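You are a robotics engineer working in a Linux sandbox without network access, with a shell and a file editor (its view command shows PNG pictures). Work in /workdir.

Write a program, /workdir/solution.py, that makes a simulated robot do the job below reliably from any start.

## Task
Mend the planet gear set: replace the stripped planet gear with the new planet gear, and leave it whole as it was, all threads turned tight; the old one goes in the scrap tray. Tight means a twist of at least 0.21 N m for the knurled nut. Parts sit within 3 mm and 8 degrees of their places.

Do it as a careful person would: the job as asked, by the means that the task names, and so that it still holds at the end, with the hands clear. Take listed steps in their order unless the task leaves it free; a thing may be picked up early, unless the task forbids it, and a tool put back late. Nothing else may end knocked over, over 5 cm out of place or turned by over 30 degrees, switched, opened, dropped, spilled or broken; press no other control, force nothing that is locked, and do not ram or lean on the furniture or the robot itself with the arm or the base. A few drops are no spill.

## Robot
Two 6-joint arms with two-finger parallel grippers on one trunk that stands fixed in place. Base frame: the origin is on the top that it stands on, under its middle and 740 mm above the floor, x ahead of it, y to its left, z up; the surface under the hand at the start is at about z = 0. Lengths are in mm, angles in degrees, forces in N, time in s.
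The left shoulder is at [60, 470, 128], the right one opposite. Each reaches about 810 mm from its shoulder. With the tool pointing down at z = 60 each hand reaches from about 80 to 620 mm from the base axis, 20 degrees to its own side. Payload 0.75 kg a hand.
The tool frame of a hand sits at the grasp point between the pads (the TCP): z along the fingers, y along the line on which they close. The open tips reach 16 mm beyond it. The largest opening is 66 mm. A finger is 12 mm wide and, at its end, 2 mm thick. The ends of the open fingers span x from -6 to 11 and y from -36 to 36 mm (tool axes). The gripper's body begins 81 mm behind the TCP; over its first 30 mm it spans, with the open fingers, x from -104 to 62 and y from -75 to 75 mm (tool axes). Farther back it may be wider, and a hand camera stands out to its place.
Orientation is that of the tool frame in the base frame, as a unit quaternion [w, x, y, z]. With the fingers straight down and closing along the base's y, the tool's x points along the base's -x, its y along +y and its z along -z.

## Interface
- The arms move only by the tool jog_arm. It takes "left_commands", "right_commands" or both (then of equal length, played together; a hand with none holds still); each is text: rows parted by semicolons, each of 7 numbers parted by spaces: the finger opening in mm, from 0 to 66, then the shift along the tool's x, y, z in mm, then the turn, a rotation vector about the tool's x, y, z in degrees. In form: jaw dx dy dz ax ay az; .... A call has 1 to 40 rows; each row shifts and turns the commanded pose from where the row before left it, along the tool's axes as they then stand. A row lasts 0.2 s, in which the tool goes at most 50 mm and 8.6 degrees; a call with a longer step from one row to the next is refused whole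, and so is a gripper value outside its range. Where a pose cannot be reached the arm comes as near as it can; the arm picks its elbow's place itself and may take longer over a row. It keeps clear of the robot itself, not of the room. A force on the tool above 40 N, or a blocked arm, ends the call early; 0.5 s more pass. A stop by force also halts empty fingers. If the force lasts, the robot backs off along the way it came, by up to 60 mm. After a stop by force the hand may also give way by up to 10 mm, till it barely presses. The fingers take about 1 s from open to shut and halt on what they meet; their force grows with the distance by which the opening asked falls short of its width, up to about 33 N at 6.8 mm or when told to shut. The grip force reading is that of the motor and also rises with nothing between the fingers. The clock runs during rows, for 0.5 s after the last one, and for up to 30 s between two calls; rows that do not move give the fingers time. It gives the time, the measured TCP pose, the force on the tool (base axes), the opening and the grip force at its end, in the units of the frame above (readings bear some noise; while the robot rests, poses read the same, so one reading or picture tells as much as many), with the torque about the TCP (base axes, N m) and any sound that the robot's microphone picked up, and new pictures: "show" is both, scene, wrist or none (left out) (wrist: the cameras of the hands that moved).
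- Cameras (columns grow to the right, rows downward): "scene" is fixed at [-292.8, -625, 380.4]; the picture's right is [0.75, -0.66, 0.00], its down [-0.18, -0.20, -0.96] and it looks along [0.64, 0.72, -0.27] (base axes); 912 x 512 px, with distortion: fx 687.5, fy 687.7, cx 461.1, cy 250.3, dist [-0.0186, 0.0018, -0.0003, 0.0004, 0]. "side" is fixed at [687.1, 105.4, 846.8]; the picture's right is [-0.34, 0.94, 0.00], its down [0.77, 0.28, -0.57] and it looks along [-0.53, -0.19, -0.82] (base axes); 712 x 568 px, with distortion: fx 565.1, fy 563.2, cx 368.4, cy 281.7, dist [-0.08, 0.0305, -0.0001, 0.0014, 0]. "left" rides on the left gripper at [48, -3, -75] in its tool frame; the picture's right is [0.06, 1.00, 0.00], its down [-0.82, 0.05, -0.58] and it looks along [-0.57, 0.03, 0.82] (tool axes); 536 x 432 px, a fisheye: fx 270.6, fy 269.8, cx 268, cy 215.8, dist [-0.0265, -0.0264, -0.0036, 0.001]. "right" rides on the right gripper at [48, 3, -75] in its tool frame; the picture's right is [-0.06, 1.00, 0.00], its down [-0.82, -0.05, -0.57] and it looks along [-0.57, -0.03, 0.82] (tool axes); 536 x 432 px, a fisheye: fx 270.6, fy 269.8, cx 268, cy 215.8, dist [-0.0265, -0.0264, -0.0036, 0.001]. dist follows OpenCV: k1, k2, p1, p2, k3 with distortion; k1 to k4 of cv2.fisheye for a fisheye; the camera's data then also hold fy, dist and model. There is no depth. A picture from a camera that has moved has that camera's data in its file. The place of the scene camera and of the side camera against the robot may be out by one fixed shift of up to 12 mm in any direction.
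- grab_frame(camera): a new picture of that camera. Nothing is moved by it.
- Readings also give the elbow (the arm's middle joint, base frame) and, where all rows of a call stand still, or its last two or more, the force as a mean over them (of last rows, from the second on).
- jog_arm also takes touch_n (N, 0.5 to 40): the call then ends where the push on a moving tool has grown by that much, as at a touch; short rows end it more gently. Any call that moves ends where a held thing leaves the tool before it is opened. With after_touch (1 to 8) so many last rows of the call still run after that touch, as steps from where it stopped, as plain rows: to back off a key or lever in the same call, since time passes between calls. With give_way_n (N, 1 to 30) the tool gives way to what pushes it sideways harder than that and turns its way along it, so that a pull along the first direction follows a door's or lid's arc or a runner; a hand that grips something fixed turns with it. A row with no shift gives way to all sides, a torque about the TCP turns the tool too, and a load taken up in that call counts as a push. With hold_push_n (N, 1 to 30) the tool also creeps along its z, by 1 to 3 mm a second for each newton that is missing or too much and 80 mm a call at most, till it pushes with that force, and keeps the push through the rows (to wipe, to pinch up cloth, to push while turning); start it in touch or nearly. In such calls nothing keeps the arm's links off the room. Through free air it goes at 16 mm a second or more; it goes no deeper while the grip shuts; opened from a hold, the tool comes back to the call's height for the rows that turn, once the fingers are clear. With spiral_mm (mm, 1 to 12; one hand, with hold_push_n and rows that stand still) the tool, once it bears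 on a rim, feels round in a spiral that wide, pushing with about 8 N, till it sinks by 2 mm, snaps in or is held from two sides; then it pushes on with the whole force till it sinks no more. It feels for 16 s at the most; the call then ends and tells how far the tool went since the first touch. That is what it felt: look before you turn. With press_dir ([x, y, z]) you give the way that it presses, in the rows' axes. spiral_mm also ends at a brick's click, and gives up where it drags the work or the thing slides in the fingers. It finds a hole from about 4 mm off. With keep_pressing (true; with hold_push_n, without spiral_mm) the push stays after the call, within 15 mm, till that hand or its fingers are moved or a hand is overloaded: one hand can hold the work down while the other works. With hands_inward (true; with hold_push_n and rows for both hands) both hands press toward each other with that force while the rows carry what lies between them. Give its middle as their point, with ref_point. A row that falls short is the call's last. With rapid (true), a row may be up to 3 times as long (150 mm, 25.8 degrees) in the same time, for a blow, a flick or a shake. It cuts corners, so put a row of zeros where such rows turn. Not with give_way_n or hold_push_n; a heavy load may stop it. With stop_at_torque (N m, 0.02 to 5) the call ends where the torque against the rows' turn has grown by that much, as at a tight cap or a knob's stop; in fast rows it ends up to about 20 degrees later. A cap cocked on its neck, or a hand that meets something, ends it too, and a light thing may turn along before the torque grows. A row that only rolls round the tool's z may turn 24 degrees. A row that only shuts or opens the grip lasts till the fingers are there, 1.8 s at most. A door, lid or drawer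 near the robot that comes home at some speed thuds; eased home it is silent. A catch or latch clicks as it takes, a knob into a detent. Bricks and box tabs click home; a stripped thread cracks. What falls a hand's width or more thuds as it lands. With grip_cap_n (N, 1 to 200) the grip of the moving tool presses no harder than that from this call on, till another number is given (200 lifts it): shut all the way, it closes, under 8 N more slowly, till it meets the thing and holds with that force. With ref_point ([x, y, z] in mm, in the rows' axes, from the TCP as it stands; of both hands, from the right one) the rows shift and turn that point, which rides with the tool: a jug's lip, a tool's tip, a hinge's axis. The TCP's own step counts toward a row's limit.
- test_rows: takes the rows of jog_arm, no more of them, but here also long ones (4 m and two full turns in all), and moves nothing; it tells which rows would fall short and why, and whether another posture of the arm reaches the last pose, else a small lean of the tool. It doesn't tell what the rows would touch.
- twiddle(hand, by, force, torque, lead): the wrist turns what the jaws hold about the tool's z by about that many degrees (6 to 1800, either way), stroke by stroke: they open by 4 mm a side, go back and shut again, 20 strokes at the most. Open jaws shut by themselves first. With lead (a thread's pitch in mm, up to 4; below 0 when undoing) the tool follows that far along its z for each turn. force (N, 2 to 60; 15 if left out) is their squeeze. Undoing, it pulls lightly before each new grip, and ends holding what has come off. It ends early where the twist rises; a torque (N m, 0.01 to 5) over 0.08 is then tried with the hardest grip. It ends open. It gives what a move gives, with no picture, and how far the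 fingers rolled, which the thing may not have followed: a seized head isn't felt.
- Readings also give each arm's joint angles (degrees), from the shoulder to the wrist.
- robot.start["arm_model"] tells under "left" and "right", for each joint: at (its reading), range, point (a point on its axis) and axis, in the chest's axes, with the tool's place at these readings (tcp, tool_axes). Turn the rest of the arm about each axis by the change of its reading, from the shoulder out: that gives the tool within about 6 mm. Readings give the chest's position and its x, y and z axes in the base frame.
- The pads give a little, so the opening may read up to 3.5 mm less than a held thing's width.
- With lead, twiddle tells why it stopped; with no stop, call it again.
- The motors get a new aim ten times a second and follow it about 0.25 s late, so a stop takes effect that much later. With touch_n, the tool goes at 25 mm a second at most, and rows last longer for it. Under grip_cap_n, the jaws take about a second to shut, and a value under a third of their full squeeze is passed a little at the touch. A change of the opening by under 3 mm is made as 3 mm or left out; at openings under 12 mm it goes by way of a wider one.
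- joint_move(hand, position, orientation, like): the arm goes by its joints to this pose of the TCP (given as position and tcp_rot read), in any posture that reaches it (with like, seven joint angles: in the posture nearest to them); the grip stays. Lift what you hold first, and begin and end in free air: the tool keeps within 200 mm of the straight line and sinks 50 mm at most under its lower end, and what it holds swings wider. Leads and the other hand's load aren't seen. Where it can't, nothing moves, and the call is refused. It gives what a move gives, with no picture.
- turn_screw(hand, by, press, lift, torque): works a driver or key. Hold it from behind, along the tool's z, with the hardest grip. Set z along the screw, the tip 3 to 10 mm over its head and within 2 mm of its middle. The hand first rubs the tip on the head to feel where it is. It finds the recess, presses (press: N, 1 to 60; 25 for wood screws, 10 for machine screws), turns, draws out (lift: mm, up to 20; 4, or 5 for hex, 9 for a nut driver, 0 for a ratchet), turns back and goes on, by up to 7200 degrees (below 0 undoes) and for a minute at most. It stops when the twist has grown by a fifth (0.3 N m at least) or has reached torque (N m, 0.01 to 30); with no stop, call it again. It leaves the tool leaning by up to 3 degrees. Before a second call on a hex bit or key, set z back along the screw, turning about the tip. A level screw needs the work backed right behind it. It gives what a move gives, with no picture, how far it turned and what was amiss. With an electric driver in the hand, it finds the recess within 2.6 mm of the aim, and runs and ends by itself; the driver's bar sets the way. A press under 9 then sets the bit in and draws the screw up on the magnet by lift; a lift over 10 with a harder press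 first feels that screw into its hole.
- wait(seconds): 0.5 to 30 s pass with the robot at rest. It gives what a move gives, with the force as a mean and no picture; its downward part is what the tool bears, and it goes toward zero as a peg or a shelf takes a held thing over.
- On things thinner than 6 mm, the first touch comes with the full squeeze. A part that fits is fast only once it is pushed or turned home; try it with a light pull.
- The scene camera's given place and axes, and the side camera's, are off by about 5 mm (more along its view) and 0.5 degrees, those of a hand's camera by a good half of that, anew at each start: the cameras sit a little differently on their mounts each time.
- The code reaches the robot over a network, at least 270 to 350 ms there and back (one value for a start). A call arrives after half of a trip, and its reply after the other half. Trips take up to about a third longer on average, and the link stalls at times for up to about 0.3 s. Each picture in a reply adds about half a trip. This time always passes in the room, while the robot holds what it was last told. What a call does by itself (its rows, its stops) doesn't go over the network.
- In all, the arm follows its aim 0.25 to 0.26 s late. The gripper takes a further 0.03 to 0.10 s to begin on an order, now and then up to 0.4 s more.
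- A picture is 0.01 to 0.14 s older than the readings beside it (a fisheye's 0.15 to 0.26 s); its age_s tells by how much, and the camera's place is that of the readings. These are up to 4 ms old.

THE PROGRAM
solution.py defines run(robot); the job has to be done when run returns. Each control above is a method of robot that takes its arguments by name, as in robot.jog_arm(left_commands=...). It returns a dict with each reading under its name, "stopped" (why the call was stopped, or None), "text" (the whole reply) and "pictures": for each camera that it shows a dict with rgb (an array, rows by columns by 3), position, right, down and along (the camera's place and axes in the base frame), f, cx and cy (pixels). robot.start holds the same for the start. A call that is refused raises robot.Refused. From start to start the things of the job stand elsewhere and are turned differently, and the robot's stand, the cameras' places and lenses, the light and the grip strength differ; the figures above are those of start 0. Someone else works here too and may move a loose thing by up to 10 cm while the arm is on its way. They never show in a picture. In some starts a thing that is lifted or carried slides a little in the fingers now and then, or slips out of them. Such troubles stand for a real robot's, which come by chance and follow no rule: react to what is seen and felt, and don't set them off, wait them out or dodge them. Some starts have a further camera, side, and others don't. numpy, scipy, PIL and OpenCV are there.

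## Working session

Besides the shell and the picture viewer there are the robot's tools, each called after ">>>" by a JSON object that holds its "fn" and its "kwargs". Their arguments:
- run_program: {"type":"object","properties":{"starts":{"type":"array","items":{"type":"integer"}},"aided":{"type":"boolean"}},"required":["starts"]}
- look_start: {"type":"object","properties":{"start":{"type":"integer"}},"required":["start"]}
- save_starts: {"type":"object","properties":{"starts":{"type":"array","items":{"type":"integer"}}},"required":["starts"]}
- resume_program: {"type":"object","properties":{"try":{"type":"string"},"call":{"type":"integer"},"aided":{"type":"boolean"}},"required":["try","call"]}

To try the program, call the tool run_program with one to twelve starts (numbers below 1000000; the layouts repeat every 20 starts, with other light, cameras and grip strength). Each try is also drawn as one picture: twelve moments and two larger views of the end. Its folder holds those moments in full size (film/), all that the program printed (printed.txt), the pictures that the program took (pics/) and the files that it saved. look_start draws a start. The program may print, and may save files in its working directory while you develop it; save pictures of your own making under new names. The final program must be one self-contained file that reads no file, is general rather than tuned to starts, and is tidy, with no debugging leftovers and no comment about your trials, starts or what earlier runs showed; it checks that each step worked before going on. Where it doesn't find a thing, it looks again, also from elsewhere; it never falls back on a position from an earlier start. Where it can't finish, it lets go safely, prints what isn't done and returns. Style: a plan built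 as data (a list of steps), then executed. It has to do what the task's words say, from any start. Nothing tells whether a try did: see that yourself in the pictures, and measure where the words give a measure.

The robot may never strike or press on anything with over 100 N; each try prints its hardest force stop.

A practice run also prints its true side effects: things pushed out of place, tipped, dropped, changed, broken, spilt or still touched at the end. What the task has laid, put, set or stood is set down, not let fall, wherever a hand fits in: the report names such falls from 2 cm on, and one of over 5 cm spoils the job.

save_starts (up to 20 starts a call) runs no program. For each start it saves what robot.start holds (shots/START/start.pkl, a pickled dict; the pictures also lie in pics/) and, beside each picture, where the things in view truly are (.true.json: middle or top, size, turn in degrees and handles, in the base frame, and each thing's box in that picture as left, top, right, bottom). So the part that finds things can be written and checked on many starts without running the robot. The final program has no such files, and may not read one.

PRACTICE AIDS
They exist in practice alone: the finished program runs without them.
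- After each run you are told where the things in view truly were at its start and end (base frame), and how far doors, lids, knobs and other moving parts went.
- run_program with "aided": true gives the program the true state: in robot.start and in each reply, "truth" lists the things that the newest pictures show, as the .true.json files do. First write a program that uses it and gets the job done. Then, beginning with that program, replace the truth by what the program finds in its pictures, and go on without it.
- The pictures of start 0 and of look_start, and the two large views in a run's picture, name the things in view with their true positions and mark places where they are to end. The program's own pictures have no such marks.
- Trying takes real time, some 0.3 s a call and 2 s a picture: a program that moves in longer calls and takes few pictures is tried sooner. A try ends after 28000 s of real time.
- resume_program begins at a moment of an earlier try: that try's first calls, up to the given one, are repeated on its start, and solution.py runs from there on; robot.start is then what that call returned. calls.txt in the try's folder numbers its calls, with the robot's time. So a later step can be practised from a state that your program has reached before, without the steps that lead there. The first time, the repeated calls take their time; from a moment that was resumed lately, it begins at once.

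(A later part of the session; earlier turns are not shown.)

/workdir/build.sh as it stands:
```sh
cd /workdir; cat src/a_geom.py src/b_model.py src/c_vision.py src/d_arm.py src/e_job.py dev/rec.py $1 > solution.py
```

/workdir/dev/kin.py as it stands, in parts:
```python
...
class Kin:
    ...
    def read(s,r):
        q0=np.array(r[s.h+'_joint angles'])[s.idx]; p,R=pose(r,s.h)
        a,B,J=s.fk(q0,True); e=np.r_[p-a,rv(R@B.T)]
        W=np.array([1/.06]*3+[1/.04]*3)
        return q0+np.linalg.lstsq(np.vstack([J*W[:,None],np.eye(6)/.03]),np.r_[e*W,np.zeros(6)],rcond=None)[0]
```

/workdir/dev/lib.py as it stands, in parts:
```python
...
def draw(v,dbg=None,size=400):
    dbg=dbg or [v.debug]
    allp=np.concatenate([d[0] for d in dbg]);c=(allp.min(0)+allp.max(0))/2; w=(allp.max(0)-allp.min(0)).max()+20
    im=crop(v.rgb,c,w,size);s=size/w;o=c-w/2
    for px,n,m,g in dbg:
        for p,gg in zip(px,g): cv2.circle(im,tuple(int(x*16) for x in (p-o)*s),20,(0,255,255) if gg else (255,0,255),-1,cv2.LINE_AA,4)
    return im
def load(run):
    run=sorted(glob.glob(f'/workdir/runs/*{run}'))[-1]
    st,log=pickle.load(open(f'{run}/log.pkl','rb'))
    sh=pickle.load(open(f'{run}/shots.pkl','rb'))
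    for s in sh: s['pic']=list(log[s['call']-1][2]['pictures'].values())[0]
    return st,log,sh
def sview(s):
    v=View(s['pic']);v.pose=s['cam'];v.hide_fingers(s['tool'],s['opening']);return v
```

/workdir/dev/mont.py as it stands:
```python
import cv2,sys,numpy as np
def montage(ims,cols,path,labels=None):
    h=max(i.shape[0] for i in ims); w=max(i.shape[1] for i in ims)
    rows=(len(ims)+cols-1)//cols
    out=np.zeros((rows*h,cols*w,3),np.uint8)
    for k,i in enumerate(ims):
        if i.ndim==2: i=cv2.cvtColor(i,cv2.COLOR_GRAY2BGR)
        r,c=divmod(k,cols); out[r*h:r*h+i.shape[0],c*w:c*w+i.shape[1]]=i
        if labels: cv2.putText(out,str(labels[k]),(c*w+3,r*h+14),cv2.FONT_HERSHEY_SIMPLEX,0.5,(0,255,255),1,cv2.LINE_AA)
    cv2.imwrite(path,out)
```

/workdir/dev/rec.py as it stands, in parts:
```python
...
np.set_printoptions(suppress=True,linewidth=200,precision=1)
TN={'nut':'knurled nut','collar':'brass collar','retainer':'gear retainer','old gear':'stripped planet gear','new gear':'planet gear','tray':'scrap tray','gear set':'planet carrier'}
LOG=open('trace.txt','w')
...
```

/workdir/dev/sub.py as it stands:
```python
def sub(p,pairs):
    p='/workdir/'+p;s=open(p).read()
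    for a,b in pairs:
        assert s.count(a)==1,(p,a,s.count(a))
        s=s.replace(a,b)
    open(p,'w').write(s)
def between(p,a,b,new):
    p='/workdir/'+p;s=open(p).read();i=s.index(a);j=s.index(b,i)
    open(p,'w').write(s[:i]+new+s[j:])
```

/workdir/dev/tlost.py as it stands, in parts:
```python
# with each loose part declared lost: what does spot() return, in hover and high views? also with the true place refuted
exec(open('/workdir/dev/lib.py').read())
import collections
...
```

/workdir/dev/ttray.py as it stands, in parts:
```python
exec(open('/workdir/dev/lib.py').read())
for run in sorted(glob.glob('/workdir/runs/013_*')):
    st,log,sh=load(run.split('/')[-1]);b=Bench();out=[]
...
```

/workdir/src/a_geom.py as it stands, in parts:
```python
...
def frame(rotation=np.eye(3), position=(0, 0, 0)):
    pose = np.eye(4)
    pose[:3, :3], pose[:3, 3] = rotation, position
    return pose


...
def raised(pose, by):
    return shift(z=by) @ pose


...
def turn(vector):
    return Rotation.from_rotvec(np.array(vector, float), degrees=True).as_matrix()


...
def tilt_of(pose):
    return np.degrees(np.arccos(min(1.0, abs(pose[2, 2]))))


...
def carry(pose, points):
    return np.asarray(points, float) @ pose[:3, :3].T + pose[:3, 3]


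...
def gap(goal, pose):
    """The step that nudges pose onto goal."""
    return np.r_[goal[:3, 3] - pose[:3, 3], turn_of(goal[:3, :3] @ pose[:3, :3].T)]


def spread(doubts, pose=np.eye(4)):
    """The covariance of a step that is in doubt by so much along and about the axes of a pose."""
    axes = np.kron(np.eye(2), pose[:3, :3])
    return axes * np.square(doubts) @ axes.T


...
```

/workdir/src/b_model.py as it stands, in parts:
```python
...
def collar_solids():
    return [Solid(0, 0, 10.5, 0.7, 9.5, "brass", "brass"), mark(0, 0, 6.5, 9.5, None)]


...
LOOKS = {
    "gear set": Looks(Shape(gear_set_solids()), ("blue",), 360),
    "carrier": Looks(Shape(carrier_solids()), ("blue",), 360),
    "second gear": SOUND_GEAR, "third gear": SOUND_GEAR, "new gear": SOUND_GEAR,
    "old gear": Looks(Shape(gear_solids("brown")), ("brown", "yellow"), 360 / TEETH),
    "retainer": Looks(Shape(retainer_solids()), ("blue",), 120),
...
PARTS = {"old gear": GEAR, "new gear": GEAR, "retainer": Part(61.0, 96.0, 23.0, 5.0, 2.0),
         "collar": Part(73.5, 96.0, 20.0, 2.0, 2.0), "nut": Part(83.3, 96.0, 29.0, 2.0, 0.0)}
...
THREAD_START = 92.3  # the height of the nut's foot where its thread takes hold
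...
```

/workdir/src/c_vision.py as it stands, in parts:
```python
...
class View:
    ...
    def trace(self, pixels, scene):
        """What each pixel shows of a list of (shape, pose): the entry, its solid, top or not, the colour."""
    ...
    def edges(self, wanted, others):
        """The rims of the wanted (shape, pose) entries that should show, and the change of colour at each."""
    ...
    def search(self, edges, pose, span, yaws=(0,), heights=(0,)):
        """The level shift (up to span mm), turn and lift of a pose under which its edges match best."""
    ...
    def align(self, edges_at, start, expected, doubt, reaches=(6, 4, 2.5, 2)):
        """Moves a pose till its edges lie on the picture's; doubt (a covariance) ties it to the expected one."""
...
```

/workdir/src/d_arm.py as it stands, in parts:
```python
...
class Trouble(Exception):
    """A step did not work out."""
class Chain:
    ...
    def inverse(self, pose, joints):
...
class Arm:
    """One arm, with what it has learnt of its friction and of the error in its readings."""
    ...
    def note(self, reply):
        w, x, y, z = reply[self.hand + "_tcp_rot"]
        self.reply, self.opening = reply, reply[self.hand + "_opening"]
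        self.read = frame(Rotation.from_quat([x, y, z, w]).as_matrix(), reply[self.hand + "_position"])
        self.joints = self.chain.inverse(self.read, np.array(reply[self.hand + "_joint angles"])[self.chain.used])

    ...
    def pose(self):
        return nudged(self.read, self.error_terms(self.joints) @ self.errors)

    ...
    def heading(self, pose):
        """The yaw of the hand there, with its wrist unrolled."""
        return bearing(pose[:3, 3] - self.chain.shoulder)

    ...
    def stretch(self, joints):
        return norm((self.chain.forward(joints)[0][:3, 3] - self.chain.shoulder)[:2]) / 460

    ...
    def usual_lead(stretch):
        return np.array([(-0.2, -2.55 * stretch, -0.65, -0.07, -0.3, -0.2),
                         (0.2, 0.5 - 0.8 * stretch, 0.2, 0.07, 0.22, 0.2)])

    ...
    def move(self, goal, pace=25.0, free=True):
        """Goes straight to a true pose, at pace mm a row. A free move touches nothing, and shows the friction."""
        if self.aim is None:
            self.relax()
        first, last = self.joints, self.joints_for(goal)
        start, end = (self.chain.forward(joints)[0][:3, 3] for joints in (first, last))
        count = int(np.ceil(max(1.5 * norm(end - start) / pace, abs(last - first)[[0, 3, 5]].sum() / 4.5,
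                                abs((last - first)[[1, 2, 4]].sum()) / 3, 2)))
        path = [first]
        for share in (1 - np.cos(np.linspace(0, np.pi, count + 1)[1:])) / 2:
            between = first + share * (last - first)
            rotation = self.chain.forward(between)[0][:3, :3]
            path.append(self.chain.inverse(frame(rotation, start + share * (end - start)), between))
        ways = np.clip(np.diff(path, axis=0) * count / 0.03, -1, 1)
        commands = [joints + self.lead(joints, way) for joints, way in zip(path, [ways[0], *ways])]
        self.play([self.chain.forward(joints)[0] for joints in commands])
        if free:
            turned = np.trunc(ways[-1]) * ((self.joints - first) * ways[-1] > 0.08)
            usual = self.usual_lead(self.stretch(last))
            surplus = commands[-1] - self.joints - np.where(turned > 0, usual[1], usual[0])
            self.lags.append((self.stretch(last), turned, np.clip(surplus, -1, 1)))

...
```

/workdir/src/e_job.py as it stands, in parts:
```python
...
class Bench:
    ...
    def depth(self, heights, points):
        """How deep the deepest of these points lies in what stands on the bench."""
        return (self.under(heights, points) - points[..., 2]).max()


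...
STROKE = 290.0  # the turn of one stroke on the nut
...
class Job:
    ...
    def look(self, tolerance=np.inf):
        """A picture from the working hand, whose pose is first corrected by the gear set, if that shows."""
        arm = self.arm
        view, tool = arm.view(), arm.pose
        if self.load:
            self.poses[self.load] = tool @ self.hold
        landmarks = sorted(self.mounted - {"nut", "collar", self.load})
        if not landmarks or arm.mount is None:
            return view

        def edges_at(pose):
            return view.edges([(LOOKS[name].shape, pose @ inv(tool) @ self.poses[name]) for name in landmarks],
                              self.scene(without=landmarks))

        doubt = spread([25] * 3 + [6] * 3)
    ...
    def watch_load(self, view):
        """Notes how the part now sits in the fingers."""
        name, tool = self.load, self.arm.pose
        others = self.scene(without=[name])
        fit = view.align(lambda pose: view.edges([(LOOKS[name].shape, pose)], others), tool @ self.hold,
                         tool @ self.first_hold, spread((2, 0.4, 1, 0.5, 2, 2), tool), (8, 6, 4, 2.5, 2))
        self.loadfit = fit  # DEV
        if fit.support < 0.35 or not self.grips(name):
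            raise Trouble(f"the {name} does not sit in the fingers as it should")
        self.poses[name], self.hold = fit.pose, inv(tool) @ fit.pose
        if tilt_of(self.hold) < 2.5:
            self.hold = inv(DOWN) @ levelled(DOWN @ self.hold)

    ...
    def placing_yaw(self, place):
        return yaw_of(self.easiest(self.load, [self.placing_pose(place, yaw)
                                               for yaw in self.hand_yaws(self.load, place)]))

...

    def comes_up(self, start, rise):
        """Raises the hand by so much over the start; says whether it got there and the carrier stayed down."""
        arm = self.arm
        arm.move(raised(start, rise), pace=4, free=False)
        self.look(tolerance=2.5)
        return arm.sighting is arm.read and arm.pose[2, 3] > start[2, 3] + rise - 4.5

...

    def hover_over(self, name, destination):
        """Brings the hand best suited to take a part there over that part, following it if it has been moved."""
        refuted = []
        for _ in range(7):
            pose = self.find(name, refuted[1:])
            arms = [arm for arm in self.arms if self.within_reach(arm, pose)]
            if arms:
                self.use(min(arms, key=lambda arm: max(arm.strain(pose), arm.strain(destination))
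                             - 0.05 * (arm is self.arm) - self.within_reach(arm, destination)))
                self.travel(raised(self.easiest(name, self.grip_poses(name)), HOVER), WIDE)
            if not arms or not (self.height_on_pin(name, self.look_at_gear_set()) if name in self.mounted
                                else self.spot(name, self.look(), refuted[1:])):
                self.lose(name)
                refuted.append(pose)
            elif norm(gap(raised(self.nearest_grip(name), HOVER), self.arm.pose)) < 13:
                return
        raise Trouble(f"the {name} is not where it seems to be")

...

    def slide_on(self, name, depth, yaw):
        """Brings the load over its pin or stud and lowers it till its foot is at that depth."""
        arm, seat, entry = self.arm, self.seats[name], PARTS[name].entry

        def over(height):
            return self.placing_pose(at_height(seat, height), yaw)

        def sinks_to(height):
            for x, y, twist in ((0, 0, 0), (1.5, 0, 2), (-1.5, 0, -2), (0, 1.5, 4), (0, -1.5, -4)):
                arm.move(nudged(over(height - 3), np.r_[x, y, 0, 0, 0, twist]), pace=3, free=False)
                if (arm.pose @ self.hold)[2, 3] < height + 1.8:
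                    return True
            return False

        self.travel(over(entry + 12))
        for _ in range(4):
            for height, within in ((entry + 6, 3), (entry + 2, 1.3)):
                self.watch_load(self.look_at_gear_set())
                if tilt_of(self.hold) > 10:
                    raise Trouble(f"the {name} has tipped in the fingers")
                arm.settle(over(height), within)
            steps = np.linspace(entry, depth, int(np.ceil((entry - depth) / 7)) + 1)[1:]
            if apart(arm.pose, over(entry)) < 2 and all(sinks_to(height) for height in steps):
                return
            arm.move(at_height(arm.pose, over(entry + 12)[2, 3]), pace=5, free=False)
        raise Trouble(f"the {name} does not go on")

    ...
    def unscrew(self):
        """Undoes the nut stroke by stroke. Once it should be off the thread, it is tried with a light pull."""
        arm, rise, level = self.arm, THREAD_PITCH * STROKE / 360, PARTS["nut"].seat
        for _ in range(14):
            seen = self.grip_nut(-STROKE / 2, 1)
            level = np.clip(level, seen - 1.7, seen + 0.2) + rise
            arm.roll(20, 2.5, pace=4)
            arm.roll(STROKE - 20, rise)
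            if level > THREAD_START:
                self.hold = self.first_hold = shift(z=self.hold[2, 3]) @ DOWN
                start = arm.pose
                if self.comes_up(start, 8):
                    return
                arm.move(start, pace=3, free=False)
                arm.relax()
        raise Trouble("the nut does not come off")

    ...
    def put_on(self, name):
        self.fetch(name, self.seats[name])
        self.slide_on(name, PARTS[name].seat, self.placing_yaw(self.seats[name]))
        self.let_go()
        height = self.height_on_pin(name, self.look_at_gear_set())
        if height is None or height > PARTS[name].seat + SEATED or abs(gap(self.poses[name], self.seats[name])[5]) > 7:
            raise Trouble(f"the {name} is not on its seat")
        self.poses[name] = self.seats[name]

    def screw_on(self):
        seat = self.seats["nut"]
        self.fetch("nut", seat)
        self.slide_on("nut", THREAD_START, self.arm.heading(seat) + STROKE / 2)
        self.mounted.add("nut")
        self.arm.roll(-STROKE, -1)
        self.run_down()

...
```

```bash
cd /workdir && awk '$1>=272 && $1<=290' runs/024_start95/trace.txt | cut -c1-170; echo; awk '$1>=293 && $1<=304' runs/024_start86/trace.txt | cut -c1-150; python - <<'E'
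import cv2
m=cv2.imread('/workdir/runs/024_start86/map.png');cv2.imwrite('/tmp/m.png',cv2.resize(m[40:260,90:310],None,fx=3,fy=3,interpolation=cv2.INTER_NEAREST))
E
```

```text
272   move r[ 40. -116.6 18.9] y75 t0.2 o42.9 g0 F[2. 1. 4.] q0.01 miss [ 0.1 -0.1 0.2] 
273   look [ 0.2 0.6 -0.2 -0.1 -0.1 -0.1] 0.73 172
273   spot nut True [ 39.9 -115.8 0.9] 135 0 T[ 40. -116. 6.] y-26 t0 f0
274   jaw 0 r[ 40.3 -116.3 17.8] y75 t0.2 o28.9 g33 F[-0. -3. 2.] q0.02 T[ 40. -116. 6.] y-25 t0 f0
275   push r[ 39.9 -116.3 25.8] y75 t0.4 o28.9 g33 F[-1. 0. -7.] q0.04 miss [-0.4 0.1 -2.1] T[ 40. -116. 13.] y-25 t0 f8
275  > slide_on nut t=523
276   move r[ 39.4 -116.2 118.3] y75 t0.3 o28.9 g33 F[-1. -0. -7.] q0.01 miss [-0.4 0.1 -1.8] T[ 39. -115. 106.] y-25 t1 f100
277   move r[ -0.6 0.6 124.5] y-137 t0.0 o28.5 g33 F[ -2. -10. -3.] q-0.04 miss [-0.9 0.3 -0.4] T[ 0. 1. 108.] y125 t0 f103
278   look [ 0.4 0.2 0.1 -0.1 -0. 0. ] 0.85 495
278   load [ 0.9 0.1 2.9 -0.1 0.3 -0. ] [ 0.2 1. 104.8] 0.74 53 T[ 0. 1. 108.] y125 t0 f103
279   move r[ 0.1 -0.7 120.4] y-136 t0.2 o28.5 g33 F[ 3. 13. 0.] q-0.01 miss [ 0.5 -0.5 -1.4] T[ 0. -1. 104.] y126 t0 f99
280   look [ 0. 0.2 0. -0. 0. 0. ] 0.86 505
280   load [ 0.9 0.1 2.8 -0. 0.4 -0. ] [ 0.6 -0.4 100.7] 0.72 52 T[ 0. -1. 104.] y126 t0 f99
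281   move r[ -0.2 -0.4 116.7] y-136 t0.2 o28.5 g33 F[2. 6. 5.] q-0.01 miss [ 0.2 -0.2 -1. ] T[ 0. -1. 100.] y126 t1 f95
282   push r[ -0.2 -0.2 114.3] y-136 t0.6 o28.5 g32 F[ 0. 2. 16.] q-0.04 miss [0.2 0.1 5.3] T[ 0. 0. 98.] y126 t0 f92
283   push r[ -0.1 -0.2 114.3] y-134 t0.4 o28.5 g33 F[-2. -5. 8.] q-0.07 miss [-1.2 0.1 5.3] T[ 0. 0. 98.] y128 t0 f92
284   push r[ -0.1 -0.1 114.2] y-138 t0.5 o28.5 g33 F[ 3. 4. 18.] q0.02 miss [1.8 0.2 5.2] T[ 0. 0. 98.] y124 t0 f92
285   push r[ 0.2 0.2 114.3] y-133 t0.3 o28.5 g33 F[ -2. -17. 6.] q-0.25 miss [ 0.6 -1. 5.3] T[ 0. 0. 98.] y128 t0 f92
286   push r[ 0.2 -0.1 114.1] y-140 t0.7 o28.5 g33 F[ 2. 8. 15.] q0.01 miss [0.6 1.7 5.1] T[ 0. 0. 98.] y122 t0 f92
287   push r[ -0.7 -2.1 120.1] y-140 t0.5 o28.5 g33 F[ -1. -3. -18.] q0.02 miss [-0.9 -1.9 -7.6] T[ -1. -2. 103.] y122 t2 f97
288   look [ 0.3 1.1 -3. -0.2 -0. 0. ] 0.80 461
288   load [ 1.1 0. 3. 0. 1.9 -0. ] [ 0.1 -0.8 97.2] 0.78 56 T[ -1. -2. 103.] y122 t2 f97
289   move r[ -0.5 -1. 121.3] y-136 t0.1 o28.5 g34 F[ 1. 2. -4.] q0.01 miss [ 0. -0.6 -0.6] T[ -1. -2. 108.] y125 t2 f101
290   look [-0.6 -0.4 1.4 -0. -0.1 0. ] 0.83 499
290   load [ 1.3 0. 2.8 -0. 2.1 -0. ] [ -0.4 -0.9 102.9] 0.69 50 T[ -1. -2. 108.] y125 t2 f101

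294   move r[101.8 -30.8 121.9] y-135 t18.0 o65.8 g0 F[ 3. 11. 0.] q-0.03 miss [-0.9 -0.2 2.9] 
295   move r[101.2 -29.7 52.3] y-135 t17.9 o65.8 g0 F[0. 2. 5.] q0.00 miss [-1.4 0.9 1.2] 
296   look [ 2. -0. -0.3 -0.4 -0.5 -0.2] 0.87 186
296   spot nut True [106.3 -27. 0.4] 172 0 T[106. -28. 6.] y-100 t180 f0
297   move r[102.1 -30.1 37.6] y-135 t18.2 o42.6 g0 F[-0. 2. 3.] q0.04 miss [-0.7 0.4 0.2] 
298   move r[101.4 -30.2 20.6] y-135 t18.0 o42.6 g0 F[-1. 1. 4.] q-0.03 miss [-1.4 0.3 1.2] 
299   move r[101.8 -28.8 21.5] y-135 t18.0 o42.6 g0 F[ -6. -10. 2.] q-0.05 miss [-1. 1.7 2.1] 
300   move r[100.7 -30.4 18.9] y-135 t18.0 o42.6 g0 F[-1. 2. 4.] q-0.04 miss [-2.1 0.1 -0.5] 
301   move r[101.2 -29.8 19.7] y-135 t17.9 o42.6 g0 F[-3. -5. 3.] q-0.04 miss [-1.6 0.7 0.3] 
302   look [0. 0. 0. 0. 0. 0.] 0.69 59
302   spot nut True [106.2 -27.3 0.2] 172 0 T[106. -28. 6.] y-100 t180 f0
303   move r[101.3 -29.8 19.7] y-135 t17.9 o42.6 g0 F[-2. 1. 0.] q-0.02 miss [-1.3 1. 0.5] 
304   move r[102.5 -30.2 21.5] y-135 t18.2 o42.6 g0 F[ 3. 10. -3.] q-0.04 miss [-0.1 0.5 2.3] 
```

View /tmp/m.png

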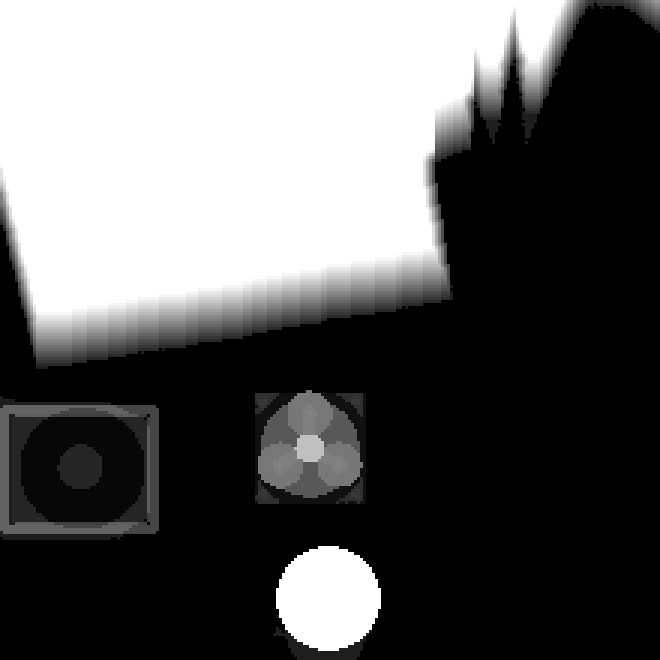

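```bash
cd /workdir && cat > dev/tslide.py <<'E'
import glob,re,sys,collections
R=collections.defaultdict(list)
for f in sorted(sum([glob.glob(f'/workdir/runs/{b}_*/trace.txt') for b in sys.argv[1:]],[])):
    L=open(f).read().split('\n')
    for i,l in enumerate(L):
        m=re.search(r'> slide_on (.*) t=',l)
        if not m: continue
        P=[];dz=0
        for k in L[i+1:]:
            w=k.split()
            if w[1] in('jaw','roll','TROUBLE'): break
            nums=lambda s:[float(x) for x in re.findall(r'-?\d+\.\d*',s)]
            if w[1]=='move': tool=nums(k)[2]
            if w[1]=='load': n=nums(k);dz=n[2];off=tool-n[8]
            if w[1]=='push': P.append((nums(k)[2]-off,w[-1]))
        if P: R[m[1]].append(f"{f.split('/')[3][9:]}:{len(P)}"+(f"({P[0][0]:.1f} {P[0][1]})" if m[1]=='nut' else '')+(f"[slid {dz}]" if abs(dz)>1.2 else ''))
for k,v in R.items(): print(k,' '.join(v))
E
python dev/tslide.py 013 022 024
```

```text
new gear 40:3 41:3 42:3 48:3 50:3 53:3 54:3 55:3 57:3[slid 2.8] 58:3 60:3[slid 1.3] 63:3 64:3 66:3 69:3 72:3 73:3 74:3 75:3 76:3 78:3 79:3 81:3 82:3 85:3 86:3 87:3 88:3 90:3 91:3[slid 2.2] 93:3 94:3 95:11[slid 4.3] 97:3
retainer 40:5 41:5 42:5 48:5 50:5 53:5 54:5 55:5 57:5 58:5 60:5 63:5 64:5 66:5 69:5 72:5 73:5 74:5 75:5 76:5 78:5 79:5 81:5 82:5 85:5 86:6 87:5 88:5 90:5 91:5 93:5 94:5 95:5 97:5
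collar 40:4 41:4 42:4 48:4 50:4 53:4 53:4 54:4 55:4 57:4 58:4 60:4 63:22 64:4 66:4 66:26 69:4 72:4 73:4 74:4 75:4 76:4 78:4 79:4 81:4 82:4 85:4 86:4 87:4 88:4 90:4 91:4 93:4 94:4 95:4 97:4
nut 40:1(93.2 f92) 41:1(93.8 f92)[slid 2.7] 42:1(92.8 f92) 48:1(92.3 f92) 50:1(92.7 f92) 53:1(92.6 f92) 54:1(92.9 f92) 55:1(92.7 f92) 57:1(92.6 f92) 58:1(92.6 f92) 60:1(93.0 f92) 63:1(92.8 f92) 64:1(92.9 f92) 66:1(92.1 f92) 69:1(92.9 f92) 72:1(93.2 f92) 73:1(92.5 f92) 74:1(92.4 f92) 75:1(93.2 f92) 76:1(93.0 f92) 78:1(92.6 f92) 79:1(93.0 f92) 81:1(92.6 f92) 82:1(93.2 f92) 85:1(92.0 f92) 86:1(93.3 f92) 87:1(93.5 f92) 88:1(92.9 f92) 90:1(93.2 f92) 91:1(94.1 f92)[slid 1.7] 93:1(92.8 f92) 94:1(92.2 f92) 95:7(94.6 f92)[slid 2.8] 97:1(92.3 f92)
```

```bash
cd /workdir && grep -A12 -B5 "slide_on collar" runs/022_start63/trace.txt | cut -c1-150; grep -A19 "slide_on new gear" runs/024_start95/trace.txt | grep -v look | cut -c1-150
```

```text
233   move r[112.1 -64.4 19.5] y45 t0.1 o33.5 g0 F[0. 2. 4.] q-0.02 miss [ 0.5 -0.5 0.1] 
234   look [0. 0. 0. 0. 0. 0.] 0.79 74
234   spot collar True [110.3 -65.3 1.6] -15 0 T[110. -65. 5.] y-105 t0 f0
235   jaw 0 r[112.6 -64.2 19. ] y45 t0.1 o19.4 g33 F[1. 4. 7.] q0.00 T[110. -66. 5.] y-105 t0 f0
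236   push r[112.2 -63.9 28.4] y45 t0.3 o19.4 g33 F[-2. -0. -5.] q0.01 miss [-0.4 0.3 -0.6] T[110. -66. 15.] y-105 t0 f10
237  > slide_on collar t=458
238   move r[111.6 -64.5 119.8] y45 t0.3 o19.4 g34 F[-0. -0. -6.] q-0.01 miss [-0.6 -0.5 -0.7] T[110. -66. 106.] y-105 t0 f101
239   move r[ 0.3 2.1 124.9] y75 t0.3 o19.4 g33 F[ -2. -10. -2.] q-0.03 miss [-0.3 -0.2 -0.5] T[ 0. 0. 111.] y-75 t0 f106
240   look [-0.3 -0.5 0.1 0.2 0.1 -0. ] 0.85 558
240   load [ 0.6 0.1 0.5 0. -0.1 -0. ] [ -0.9 -1.1 107.2] 0.65 11 T[ 0. 0. 111.] y-75 t0 f106
241   move r[ 0.4 2.8 119.5] y75 t0.4 o19.4 g33 F[-0. 2. 3.] q-0.07 miss [-0.4 -0. -0.3] T[ 0. 1. 106.] y-75 t0 f101
242   look [-0.2 0. 0.1 0.1 0. 0. ] 0.85 548
242   load [ 0.6 0.1 0.4 0. -0.2 -0. ] [ -0.6 0.1 101.8] 0.65 11 T[ 0. 1. 106.] y-75 t0 f101
243   move r[ 0.7 3.6 115.7] y75 t0.1 o19.4 g33 F[-2. -8. 0.] q-0.03 miss [-0.1 0.8 -0.1] T[ 0. 2. 102.] y-75 t0 f97
244   push r[ 1.4 5.4 112.1] y75 t0.8 o19.8 g33 F[ 1. 5. 15.] q-0.02 miss [0.5 2.5 6.9] T[ 1. 3. 99.] y-70 t17 f90
245   push r[ 1.2 5.3 111.9] y77 t0.9 o19.8 g33 F[-1. 3. 14.] q-0.06 miss [-1.2 2.4 6.7] T[ 1. 3. 99.] y-68 t18 f90
246   push r[ 1.5 5.1 110.6] y73 t1.0 o19.8 g33 F[ 1. 2. 13.] q0.05 miss [2.2 2.2 5.4] T[ 1. 3. 98.] y-70 t23 f88
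247   push r[ 0.9 5.3 110.7] y79 t0.5 o19.8 g33 F[ -4. -14. 5.] q-0.03 miss [0.1 0.9 5.5] T[ 1. 3. 98.] y-64 t23 f88
189  > slide_on new gear t=366
190   move r[ -24.1 -159.7 123.1] y45 t0.0 o42.9 g33 F[ 1. 0. -7.] q-0.02 miss [ 0.5 -0.5 1.3] T[ -26. -161. 110.] y145 t0 f103
191   move r[-15.9 -28.4 121.2] y60 t0.1 o42.9 g33 F[-2. -9. -2.] q-0.07 miss [-0.3 -1.3 -0.7] T[-17. -31. 109.] y160 t0 f102
192   move r[-16.1 -26.7 99.1] y60 t0.1 o42.9 g33 F[-0. 2. 4.] q0.00 miss [-0.5 0.4 1.3] T[-17. -29. 87.] y160 t0 f80
193   load [-0.5 -0. -0.2 -0. 0.1 -1.3] [-17.1 -29.2 80.2] 0.77 130 T[-17. -29. 87.] y160 t0 f80
194   move r[-15.7 -27.5 91.4] y60 t0.2 o42.9 g33 F[2. 1. 4.] q0.00 miss [ 0.2 0.1 -0.2] T[-17. -29. 79.] y160 t0 f72
195   load [-0.4 -0. -0.3 -0. 0.1 -1.6] [-16.9 -29.3 72.8] 0.83 143 T[-17. -29. 79.] y160 t0 f72
196   move r[-16.4 -28. 88.2] y60 t0.3 o42.9 g33 F[1. 1. 3.] q0.03 miss [-0.5 -0.5 0.7] T[-18. -30. 76.] y160 t0 f69
197   push r[-16.1 -28.1 75.3] y60 t0.1 o42.9 g34 F[-0. 0. 3.] q0.00 miss [-0.2 -0.5 -0.3] T[-17. -30. 58.] y157 t0 f51
198   push r[-16. -27.7 69.7] y60 t0.0 o42.9 g33 F[-0. 0. 6.] q-0.01 miss [-0.1 -0.2 1.2] T[-17. -29. 53.] y157 t0 f46
199   push r[-15.9 -27.4 69.6] y60 t0.1 o42.9 g33 F[-1. -2. 19.] q-0.05 miss [-0. 0.1 8.1] T[-17. -29. 53.] y157 t0 f46
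200   push r[-15.9 -27.4 69.7] y62 t0.2 o42.9 g33 F[-4. -6. 18.] q-0.10 miss [-1.5 0.1 8.2] T[-17. -29. 53.] y159 t0 f45
201   push r[-15.8 -27.4 69.6] y59 t0.3 o42.9 g33 F[ 1. -2. 22.] q0.10 miss [1.6 0.1 8.1] T[-17. -29. 53.] y156 t0 f46
202   push r[-16.3 -27.2 69.6] y64 t0.4 o42.9 g33 F[ 0. -8. 15.] q-0.09 miss [-0.4 -1.2 8.1] T[-17. -29. 53.] y161 t0 f46
203   push r[-15.7 -27.5 69.7] y57 t0.5 o42.9 g33 F[-1. 2. 18.] q0.15 miss [0.2 1.5 8.1] T[-17. -29. 53.] y154 t0 f45
204   push r[-15.8 -28. 99.5] y57 t0.6 o42.9 g33 F[ 0. -2. -5.] q-0.00 miss [-0.1 -0.4 1.9] T[-17. -29. 82.] y154 t0 f75
205   load [-0.2 -0. 4. 0.1 1. -0.8] [-17.1 -29.8 76.7] 0.83 144 T[-17. -29. 82.] y154 t0 f75
```

```bash
cd /workdir && cat > dev/tload.py <<'E'
exec(open('/workdir/dev/lib.py').read())
name=sys.argv[1].replace('_',' ');TN={'nut':'knurled nut','collar':'brass collar','retainer':'gear retainer','new gear':'planet gear'}
import os
if not os.path.exists('/workdir/dev/loadset.pkl'):
    S=[]
    for d in sorted(glob.glob('/workdir/runs/02[24]_*')+glob.glob('/workdir/runs/013_*')):
        st,log,sh=load(d.split('/')[-1]);c=[t for t in st['truth'] if t['name']=='planet carrier'][0]['centre']
        calls={int(l.split()[0]) for l in open(d+'/trace.txt') if l.split()[1]=='load'}
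        for s in sh:
            if s['call'] in calls:
                s['truth']=log[s['call']-1][2]['truth'];s['c']=np.array(c)*[1,1,0];s['run']=d[-2:];S.append(s)
    pickle.dump(S,open('/workdir/dev/loadset.pkl','wb'))
S=[s for s in pickle.load(open('/workdir/dev/loadset.pkl','rb')) if s['load']==name]
DOUBT=eval(sys.argv[2]) if len(sys.argv)>2 else (2,.4,1,.5,2,2)
ims=[];E=[]
for s in S:
    v=sview(s);tool=s['tool'];others=[(LOOKS[n].shape,p) for n,p in s['poses'].items() if n!=name]
    fit=v.align(lambda p:v.edges([(LOOKS[name].shape,p)],others),tool@s['hold'],tool@s['first'],spread(DOUBT,tool),(8,6,4,2.5,2))
    mid=carry(fit.pose,(0,0,LOOKS[name].shape.height/2))-s['poses']['carrier'][:3,3]
    T=min([t for t in s['truth'] if t['name']==TN[name]],key=lambda t:norm(t['centre']-s['c']-mid))
    e=(mid-(T['centre']-s['c']))@tool[:3,:3];tt=min(T['tilt'],180-T['tilt'])
    E.append([*e,tilt_of(fit.pose),tt,fit.support,fit.count,gap(inv(tool)@fit.pose,s['first'])[2]])
    if len(ims)<12 and (len(E)%9==0 or tt>8 and len(E)%3==0):
        im=draw(v,size=250);cv2.putText(im,f"{s['run']} t{tt}",(2,14),0,.5,(255,255,255));ims.append(im)
E=np.array(E);F=E[E[:,4]<5]
print('x y z tilt true support count slid');print(F.mean(0),F.std(0),abs(F).max(0),F[:,5].min(),sep='\n');print('tilted',E[E[:,4]>=5][:,3:6].round(1).tolist());print('slid',E[E[:,7]>1.5][:,[2,7]].round(1).tolist())
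montage(ims,6,'/tmp/l.png')
E
python dev/tload.py collar
```

```text
x y z tilt true support count slid
[-0.32  0.19  0.56  0.25  0.23  0.94 16.01  0.68]
[0.69 0.46 0.76 0.12 0.42 0.09 1.52 0.29]
[ 2.31  1.09  2.02  0.6   1.    1.   19.    1.16]
0.6470588235294118
tilted [[1.2, 20.0, 0.6], [0.2, 21.0, 0.5], [0.4, 12.0, 0.9], [0.3, 12.0, 0.9], [0.6, 15.0, 0.6], [0.1, 15.0, 0.6], [0.8, 13.0, 0.6], [0.2, 13.0, 0.6]]
slid []
```

View /tmp/l.png

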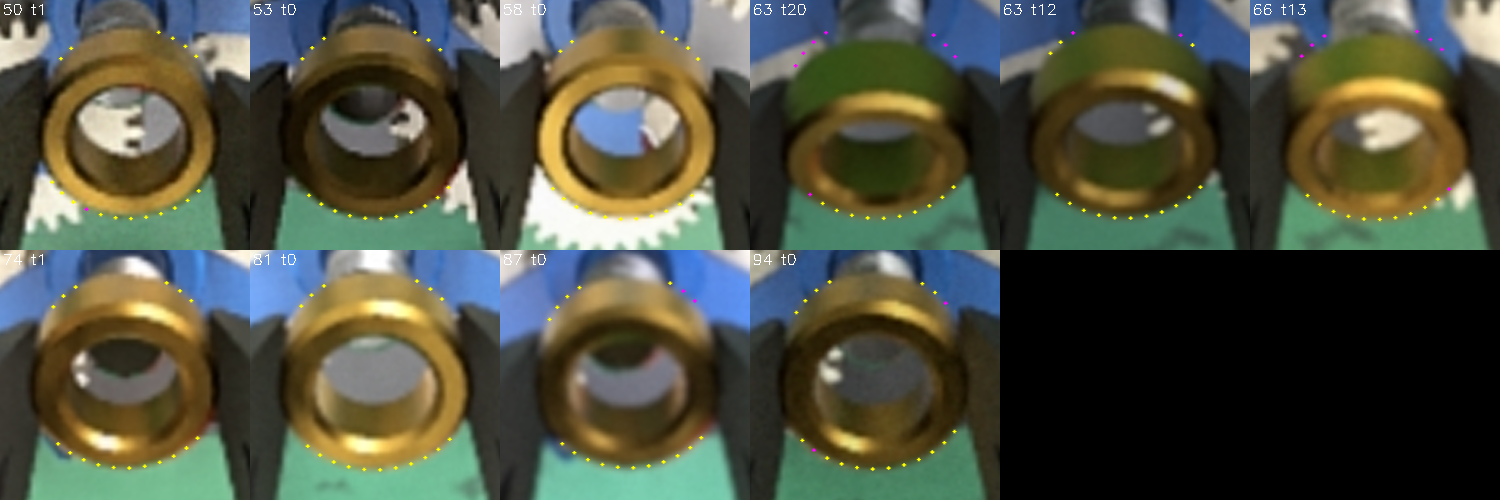

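```bash
cd /workdir && for p in nut new_gear retainer; do for d in "(2,.4,1,.5,2,2)" "(1.5,.4,2,.5,2,2)"; do echo $p $d; python dev/tload.py $p $d | sed -n '2,3p;7p'; done; done; cp src/b_model.py /tmp/b.py; for m in "10.3, 0.7, 9.5" "10.35, 0.3, 9.5" "10.35, 0.7, 10.0"; do sed "s/10.5, 0.7, 9.5/$m/; s/6.5, 9.5, None/6.5, ${m##* }, None/" /tmp/b.py > src/b_model.py; echo $m; python dev/tload.py collar | sed -n '2,4p'; done; cp /tmp/b.py src/b_model.py
```

```text
nut (2,.4,1,.5,2,2)
[ 0.01 -0.34 -0.53  0.53  0.5   0.79 56.74  0.18]
[0.56 0.39 0.53 0.41 0.55 0.09 7.21 0.88]
slid [[-2.2, 2.3], [-0.9, 2.7], [-1.1, 1.6], [-1.7, 1.7], [-2.3, 2.9], [-2.2, 2.8], [0.3, 3.0], [-0.4, 2.8]]
nut (1.5,.4,2,.5,2,2)
[-0.03 -0.34 -0.45  0.5   0.5   0.8  57.17  0.27]
[0.52 0.39 0.49 0.35 0.55 0.09 7.17 1.24]
slid [[-1.3, 3.2], [-0.2, 3.4], [-0.6, 2.1], [-0.8, 2.6], [-1.2, 4.0], [-0.9, 4.1], [1.6, 4.3], [1.0, 4.3]]
new_gear (2,.4,1,.5,2,2)
[ -0.06   0.08  -0.91   0.6    0.53   0.77 131.06   0.41]
[0.42 0.46 0.39 0.29 0.5  0.05 8.83 0.88]
slid [[-1.3, 2.8], [-0.9, 2.8], [-1.0, 2.1], [-0.8, 2.2], [-1.7, 4.0], [-0.6, 4.3]]
new_gear (1.5,.4,2,.5,2,2)
[ -0.08   0.08  -0.86   0.56   0.53   0.77 131.3    0.46]
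[0.41 0.46 0.38 0.26 0.5  0.05 8.99 0.98]
slid [[-1.1, 3.1], [-0.7, 3.1], [-0.8, 2.3], [-0.6, 2.4], [-1.1, 4.6], [-0.2, 4.8]]
retainer (2,.4,1,.5,2,2)
[ 3.79  4.57 -0.18  0.66  0.38  0.82 47.94  0.63]
[2.27 5.52 0.4  0.32 0.49 0.04 3.33 0.27]
slid []
retainer (1.5,.4,2,.5,2,2)
[ 3.76  4.56 -0.12  0.67  0.38  0.82 47.87  0.69]
[2.26 5.52 0.42 0.32 0.49 0.04 3.37 0.3 ]
slid []
10.3, 0.7, 9.5
[-0.12  0.19 -0.01  0.24  0.23  0.96 16.49  0.11]
[0.62 0.46 0.64 0.12 0.42 0.04 1.06 0.39]
[ 2.    1.07  1.57  0.54  1.    1.   19.    1.12]
10.35, 0.3, 9.5
[-0.31  0.19  0.32  0.24  0.23  0.95 16.35  0.44]
[0.64 0.46 0.68 0.12 0.42 0.07 1.39 0.33]
[ 2.22  1.1   1.58  0.59  1.    1.   19.    1.19]
10.35, 0.7, 10.0
[-0.15  0.2   0.3   0.25  0.23  0.94 16.19  0.67]
[0.69 0.46 0.74 0.13 0.42 0.08 1.57 0.28]
[ 2.14  1.1   1.72  0.66  1.    1.   19.    1.1 ]
```

```bash
cd /workdir && cat > dev/tlag.py <<'E'
exec(open('/workdir/dev/lib.py').read())
for d in sorted(glob.glob(f'/workdir/runs/{sys.argv[1]}_*')):
    st,log,sh=load(d.split('/')[-1])
    class R: start=st
    arms={h:Arm(R,h) for h in('left','right')};obs={h:[] for h in arms}
    free={int(l.split()[0]) for l in open(d+'/trace.txt') if l.split()[1]=='move'}
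    for i,(n,k,r) in enumerate(log):
        if n=='joint_move':
            a=arms[k['hand']];w,x,y,z=k['orientation'];a.aim=frame(Rotation.from_quat([x,y,z,w]).as_matrix(),k['position']);a.note(r)
        if n=='jog_arm':
            h='left' if 'left_commands' in k else 'right';a=arms[h];first=a.joints
            for row in k[h+'_commands'].split(';'):
                v=np.array(row.split(),float);a.aim=a.aim@frame(turn(v[4:]),v[1:4])
            a.note(r)
            if i+1 in free:
                c=a.chain.inverse(a.aim,a.joints);dj=a.joints-first;u=a.usual_lead(a.stretch(a.joints))
                obs[h].append((np.sign(dj)*(abs(dj)>.3),c-a.joints-np.where(dj>0,u[1],u[0])))
    s=d[-2:]
    for h in arms:
        T,S=map(np.array,zip(*obs[h]))
        s+=' '+h[0]+':'+' '.join('%5.2f/%4.2f'%(np.median(S[T[:,j]==w,j]),abs(S[T[:,j]==w,j]).max()) for j in(1,2) for w in(-1,1))
    print(s)
E
python dev/tlag.py 024
```

```text
81 l: 0.11/0.29  0.23/0.32 -0.26/0.32 -0.45/1.09 r:-0.01/2.64  0.11/0.73  0.03/0.64 -0.23/0.75
82 l: 0.17/2.55 -0.13/0.54 -0.15/0.91 -0.13/1.22 r: 0.06/2.56  0.02/0.64 -0.02/1.29 -0.17/0.78
85 l:-0.03/1.54  0.05/0.37  0.00/0.42 -0.15/0.76 r: 0.18/0.38 -0.01/0.14 -0.15/0.60 -0.09/0.99
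86 l: 0.07/0.18 -0.53/0.80  0.05/0.35 -0.20/0.35 r: 0.25/2.57  0.12/0.53 -0.24/0.95 -0.22/1.21
87 l: 0.25/0.36  0.04/0.23 -0.18/0.33 -0.31/1.11 r: 0.03/2.30  0.10/0.48 -0.22/0.51 -0.20/0.63
88 l: 0.17/1.51  0.06/0.25 -0.20/0.50 -0.24/1.07 r: 0.18/0.30  0.04/0.23 -0.27/0.77 -0.17/0.61
90 l: 0.02/1.42  0.04/0.38 -0.03/0.41 -0.38/0.97 r: 0.05/0.34  0.12/0.31 -0.20/0.54 -0.17/1.20
91 l: 0.21/1.74 -0.08/0.74  0.00/0.78 -0.29/1.23 r: 0.16/2.26 -0.07/0.48 -0.09/0.86 -0.04/0.83
93 l: 0.06/0.28  0.16/0.29 -0.18/0.62 -0.16/1.29 r: 0.07/0.26  0.12/0.45 -0.13/0.64 -0.14/1.10
94 l: 0.19/2.50  0.04/0.54 -0.12/1.09 -0.19/0.69 r:-0.00/0.22  0.12/0.46 -0.26/0.60 -0.09/1.23
95 l: 0.15/1.16  0.04/0.40 -0.00/0.46 -0.12/0.91 r: 0.19/0.32  0.06/0.35 -0.17/0.52 -0.30/0.94
97 l: 0.23/2.74  0.05/0.37 -0.32/0.74 -0.04/0.61 r: 0.11/0.40  0.02/0.30  0.02/0.35 -0.03/0.95
```

```bash
cd /workdir && python - <<'E'
exec(open('dev/sub.py').read())
sub('src/b_model.py',[("10.5, 0.7, 9.5","10.3, 0.7, 9.5")])
sub('src/d_arm.py',[("""            turned = np.trunc(ways[-1]) * ((self.joints - first) * ways[-1] > 0.08)
""","""            way = np.trunc(ways[-1])
            turned = way * (((self.joints - first) * way > 0.08) | ((last - first) * way > 0.15))
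""")])
sub('src/e_job.py',[("spread((2, 0.4, 1, 0.5, 2, 2), tool)","spread((1.5, 0.4, 1.7, 0.5, 2, 2), tool)"),
('''        arm = self.arm
        arm.move(raised(start, rise), pace=4, free=False)
        self.look(tolerance=2.5)
        return arm.sighting is arm.read and arm.pose[2, 3] > start[2, 3] + rise - 4.5
''','''        arm, goal = self.arm, raised(start, rise)
        arm.move(goal, pace=4, free=False)
        short = gap(goal, arm.pose)[2]
        if short > 3.5:
            arm.move(raised(goal, min(short, 6)), pace=4, free=False)
        self.look(tolerance=2.5)
        return arm.sighting is arm.read and gap(goal, arm.pose)[2] < 4.5
'''),
("def slide_on(self, name, depth, yaw):","def slide_on(self, name, yaw, depth, slack):"),
("lowers it till its foot is at that depth.","lowers it till its foot is within slack of that depth."),
("< height + 1.8:","< height + slack:"),
("(entry + 2, 1.3)","(entry + 2, 1)"),
("self.slide_on(name, PARTS[name].seat, self.placing_yaw(self.seats[name]))","self.slide_on(name, self.placing_yaw(self.seats[name]), PARTS[name].seat, slack=2)"),
('self.slide_on("nut", THREAD_START, self.arm.heading(seat) + STROKE / 2)','self.slide_on("nut", self.arm.heading(seat) + STROKE / 2, THREAD_START, slack=7)')])
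E
python dev/tload.py collar "(1.5,.4,1.7,.5,2,2)" | sed -n 2,4p; for f in runs/024_start8[12578]/trace.txt; do sed -n '/> unscrew/,/> lay_down/p' $f | grep -A1 push | grep -v "^--" | cut -c1-140 | head -4; done
```

```text
[-0.16  0.19  0.05  0.24  0.23  0.96 16.49  0.18]
[0.59 0.46 0.6  0.12 0.42 0.04 1.05 0.56]
[ 1.9   1.05  1.62  0.53  1.    1.   19.    1.6 ]
81    push r[ -0.3 -0.2 118.1] y-156 t0.7 o28.5 g33 F[-0. 2. -6.] q0.01 miss [ 0.3 0.1 -1.7] T[ 0. 0. 105.] y64 t1 f99
82    look [ 0.2 0.2 -0.1 -0. -0. 0. ] 0.82 478
83   push r[ -0.1 -0.1 118.4] y-156 t0.7 o28.5 g33 F[ 1. 1. -5.] q0.01 miss [-0. 0. -1.5] T[ 0. 0. 105.] y64 t1 f100
84   look [-0. -0. -0.1 0. -0. 0. ] 0.82 476
92    push r[ -1.1 0.6 118.1] y-135 t0.4 o28.8 g33 F[-0. 0. -5.] q-0.01 miss [-0.5 0.4 -1.1] T[ 0. 1. 106.] y63 t1 f101
93    look [ 0.7 0.2 0. 0.1 -0.1 -0. ] 0.85 483
94   push r[ -0.4 1.4 119. ] y-135 t0.4 o28.8 g33 F[ 0. 0. -6.] q0.02 miss [ 0.1 0.6 -0.1] T[ 0. 1. 107.] y63 t1 f101
95   look [ 0. -0.2 -0.1 -0. 0. -0. ] 0.84 478
90    push r[ -0.7 -1. 120. ] y-136 t0.8 o28.8 g33 F[ 1. 4. -3.] q-0.00 miss [-0.3 -0.2 -0.2] T[ 0. -1. 107.] y60 t1 f101
91    look [-0.2 0.2 -0.5 0. -0. 0.1] 0.84 493
92   push r[ -0.7 -0.7 122.6] y-136 t0.7 o28.8 g33 F[-1. -5. -6.] q0.02 miss [0.1 0. 2. ] T[ 0. -1. 110.] y60 t1 f104
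93   look [-0.1 0.1 -0. 0. 0. 0. ] 0.85 502
85    push r[ -0.8 -0.6 114.2] y-156 t0.6 o28.5 g33 F[-0. -0. -6.] q-0.01 miss [-0.4 -0.8 -3.4] T[ -1. -1. 103.] y64 t1 f97
86    look [ 0.6 -0. 0. -0. 0. -0. ] 0.81 471
87   push r[ -0.1 -0.6 115.5] y-157 t0.5 o28.5 g33 F[ 1. 2. -6.] q-0.01 miss [ 0.1 0.1 -2.9] T[ -1. -1. 105.] y64 t1 f99
88   look [-0. -0.1 0.2 -0. 0.1 -0. ] 0.81 475
79    push l[ 0.8 -0.2 119.2] y68 t0.3 o28.6 g33 F[-0. 0. -7.] q0.03 miss [ 0. -0.6 -0. ] T[ 0. 0. 107.] y62 t1 f101
80    look [-0.2 -0.5 0.3 -0. 0.1 -0.1] 0.86 512
81   push l[ 1. -1.5 121.3] y68 t0.1 o28.6 g33 F[ 0. -1. -5.] q-0.01 miss [ 0.4 -0.8 0.7] T[ 0. -1. 109.] y62 t1 f103
82   look [-0.2 0. 0. 0.1 0. -0. ] 0.87 516
```

```bash
cd /workdir && python - <<'E'
exec(open('dev/sub.py').read())
between('src/e_job.py','    def comes_up(','    def hover_over(','''    def comes_up(self, goal, extra=0.0):
        """Raises the hand, aiming up to extra mm beyond; says whether it got there and the carrier stayed down."""
        arm = self.arm
        arm.move(goal, pace=4, free=False)
        lag = min(gap(goal, arm.pose)[2], extra)
        if lag > 3.5:
            arm.move(raised(goal, lag), pace=4, free=False)
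        self.look(tolerance=2.5)
        return arm.sighting is arm.read and gap(goal, arm.pose)[2] < 4.5

    def draw_off(self, name):
        """Draws the held part up till it is clear of its pin or stud. The carrier only stands in its base."""
        arm, start = self.arm, self.arm.pose
        rise = max(PARTS[name].entry + 6 - (start @ self.hold)[2, 3], 1)
        stages = np.linspace(0, rise, int(np.ceil(rise / 10)) + 1)[1:]
        for _ in range(3):
            if all(self.comes_up(raised(start, stage), extra=6) for stage in stages):
                self.mounted.discard(name)
                return
            arm.move(start, pace=4, free=False)
        raise Trouble(f"the {name} sticks")

''')
sub('src/e_job.py',[("self.comes_up(start, 8)","self.comes_up(raised(start, 8))")])
E
sh build.sh
```

```text
(no output)
```

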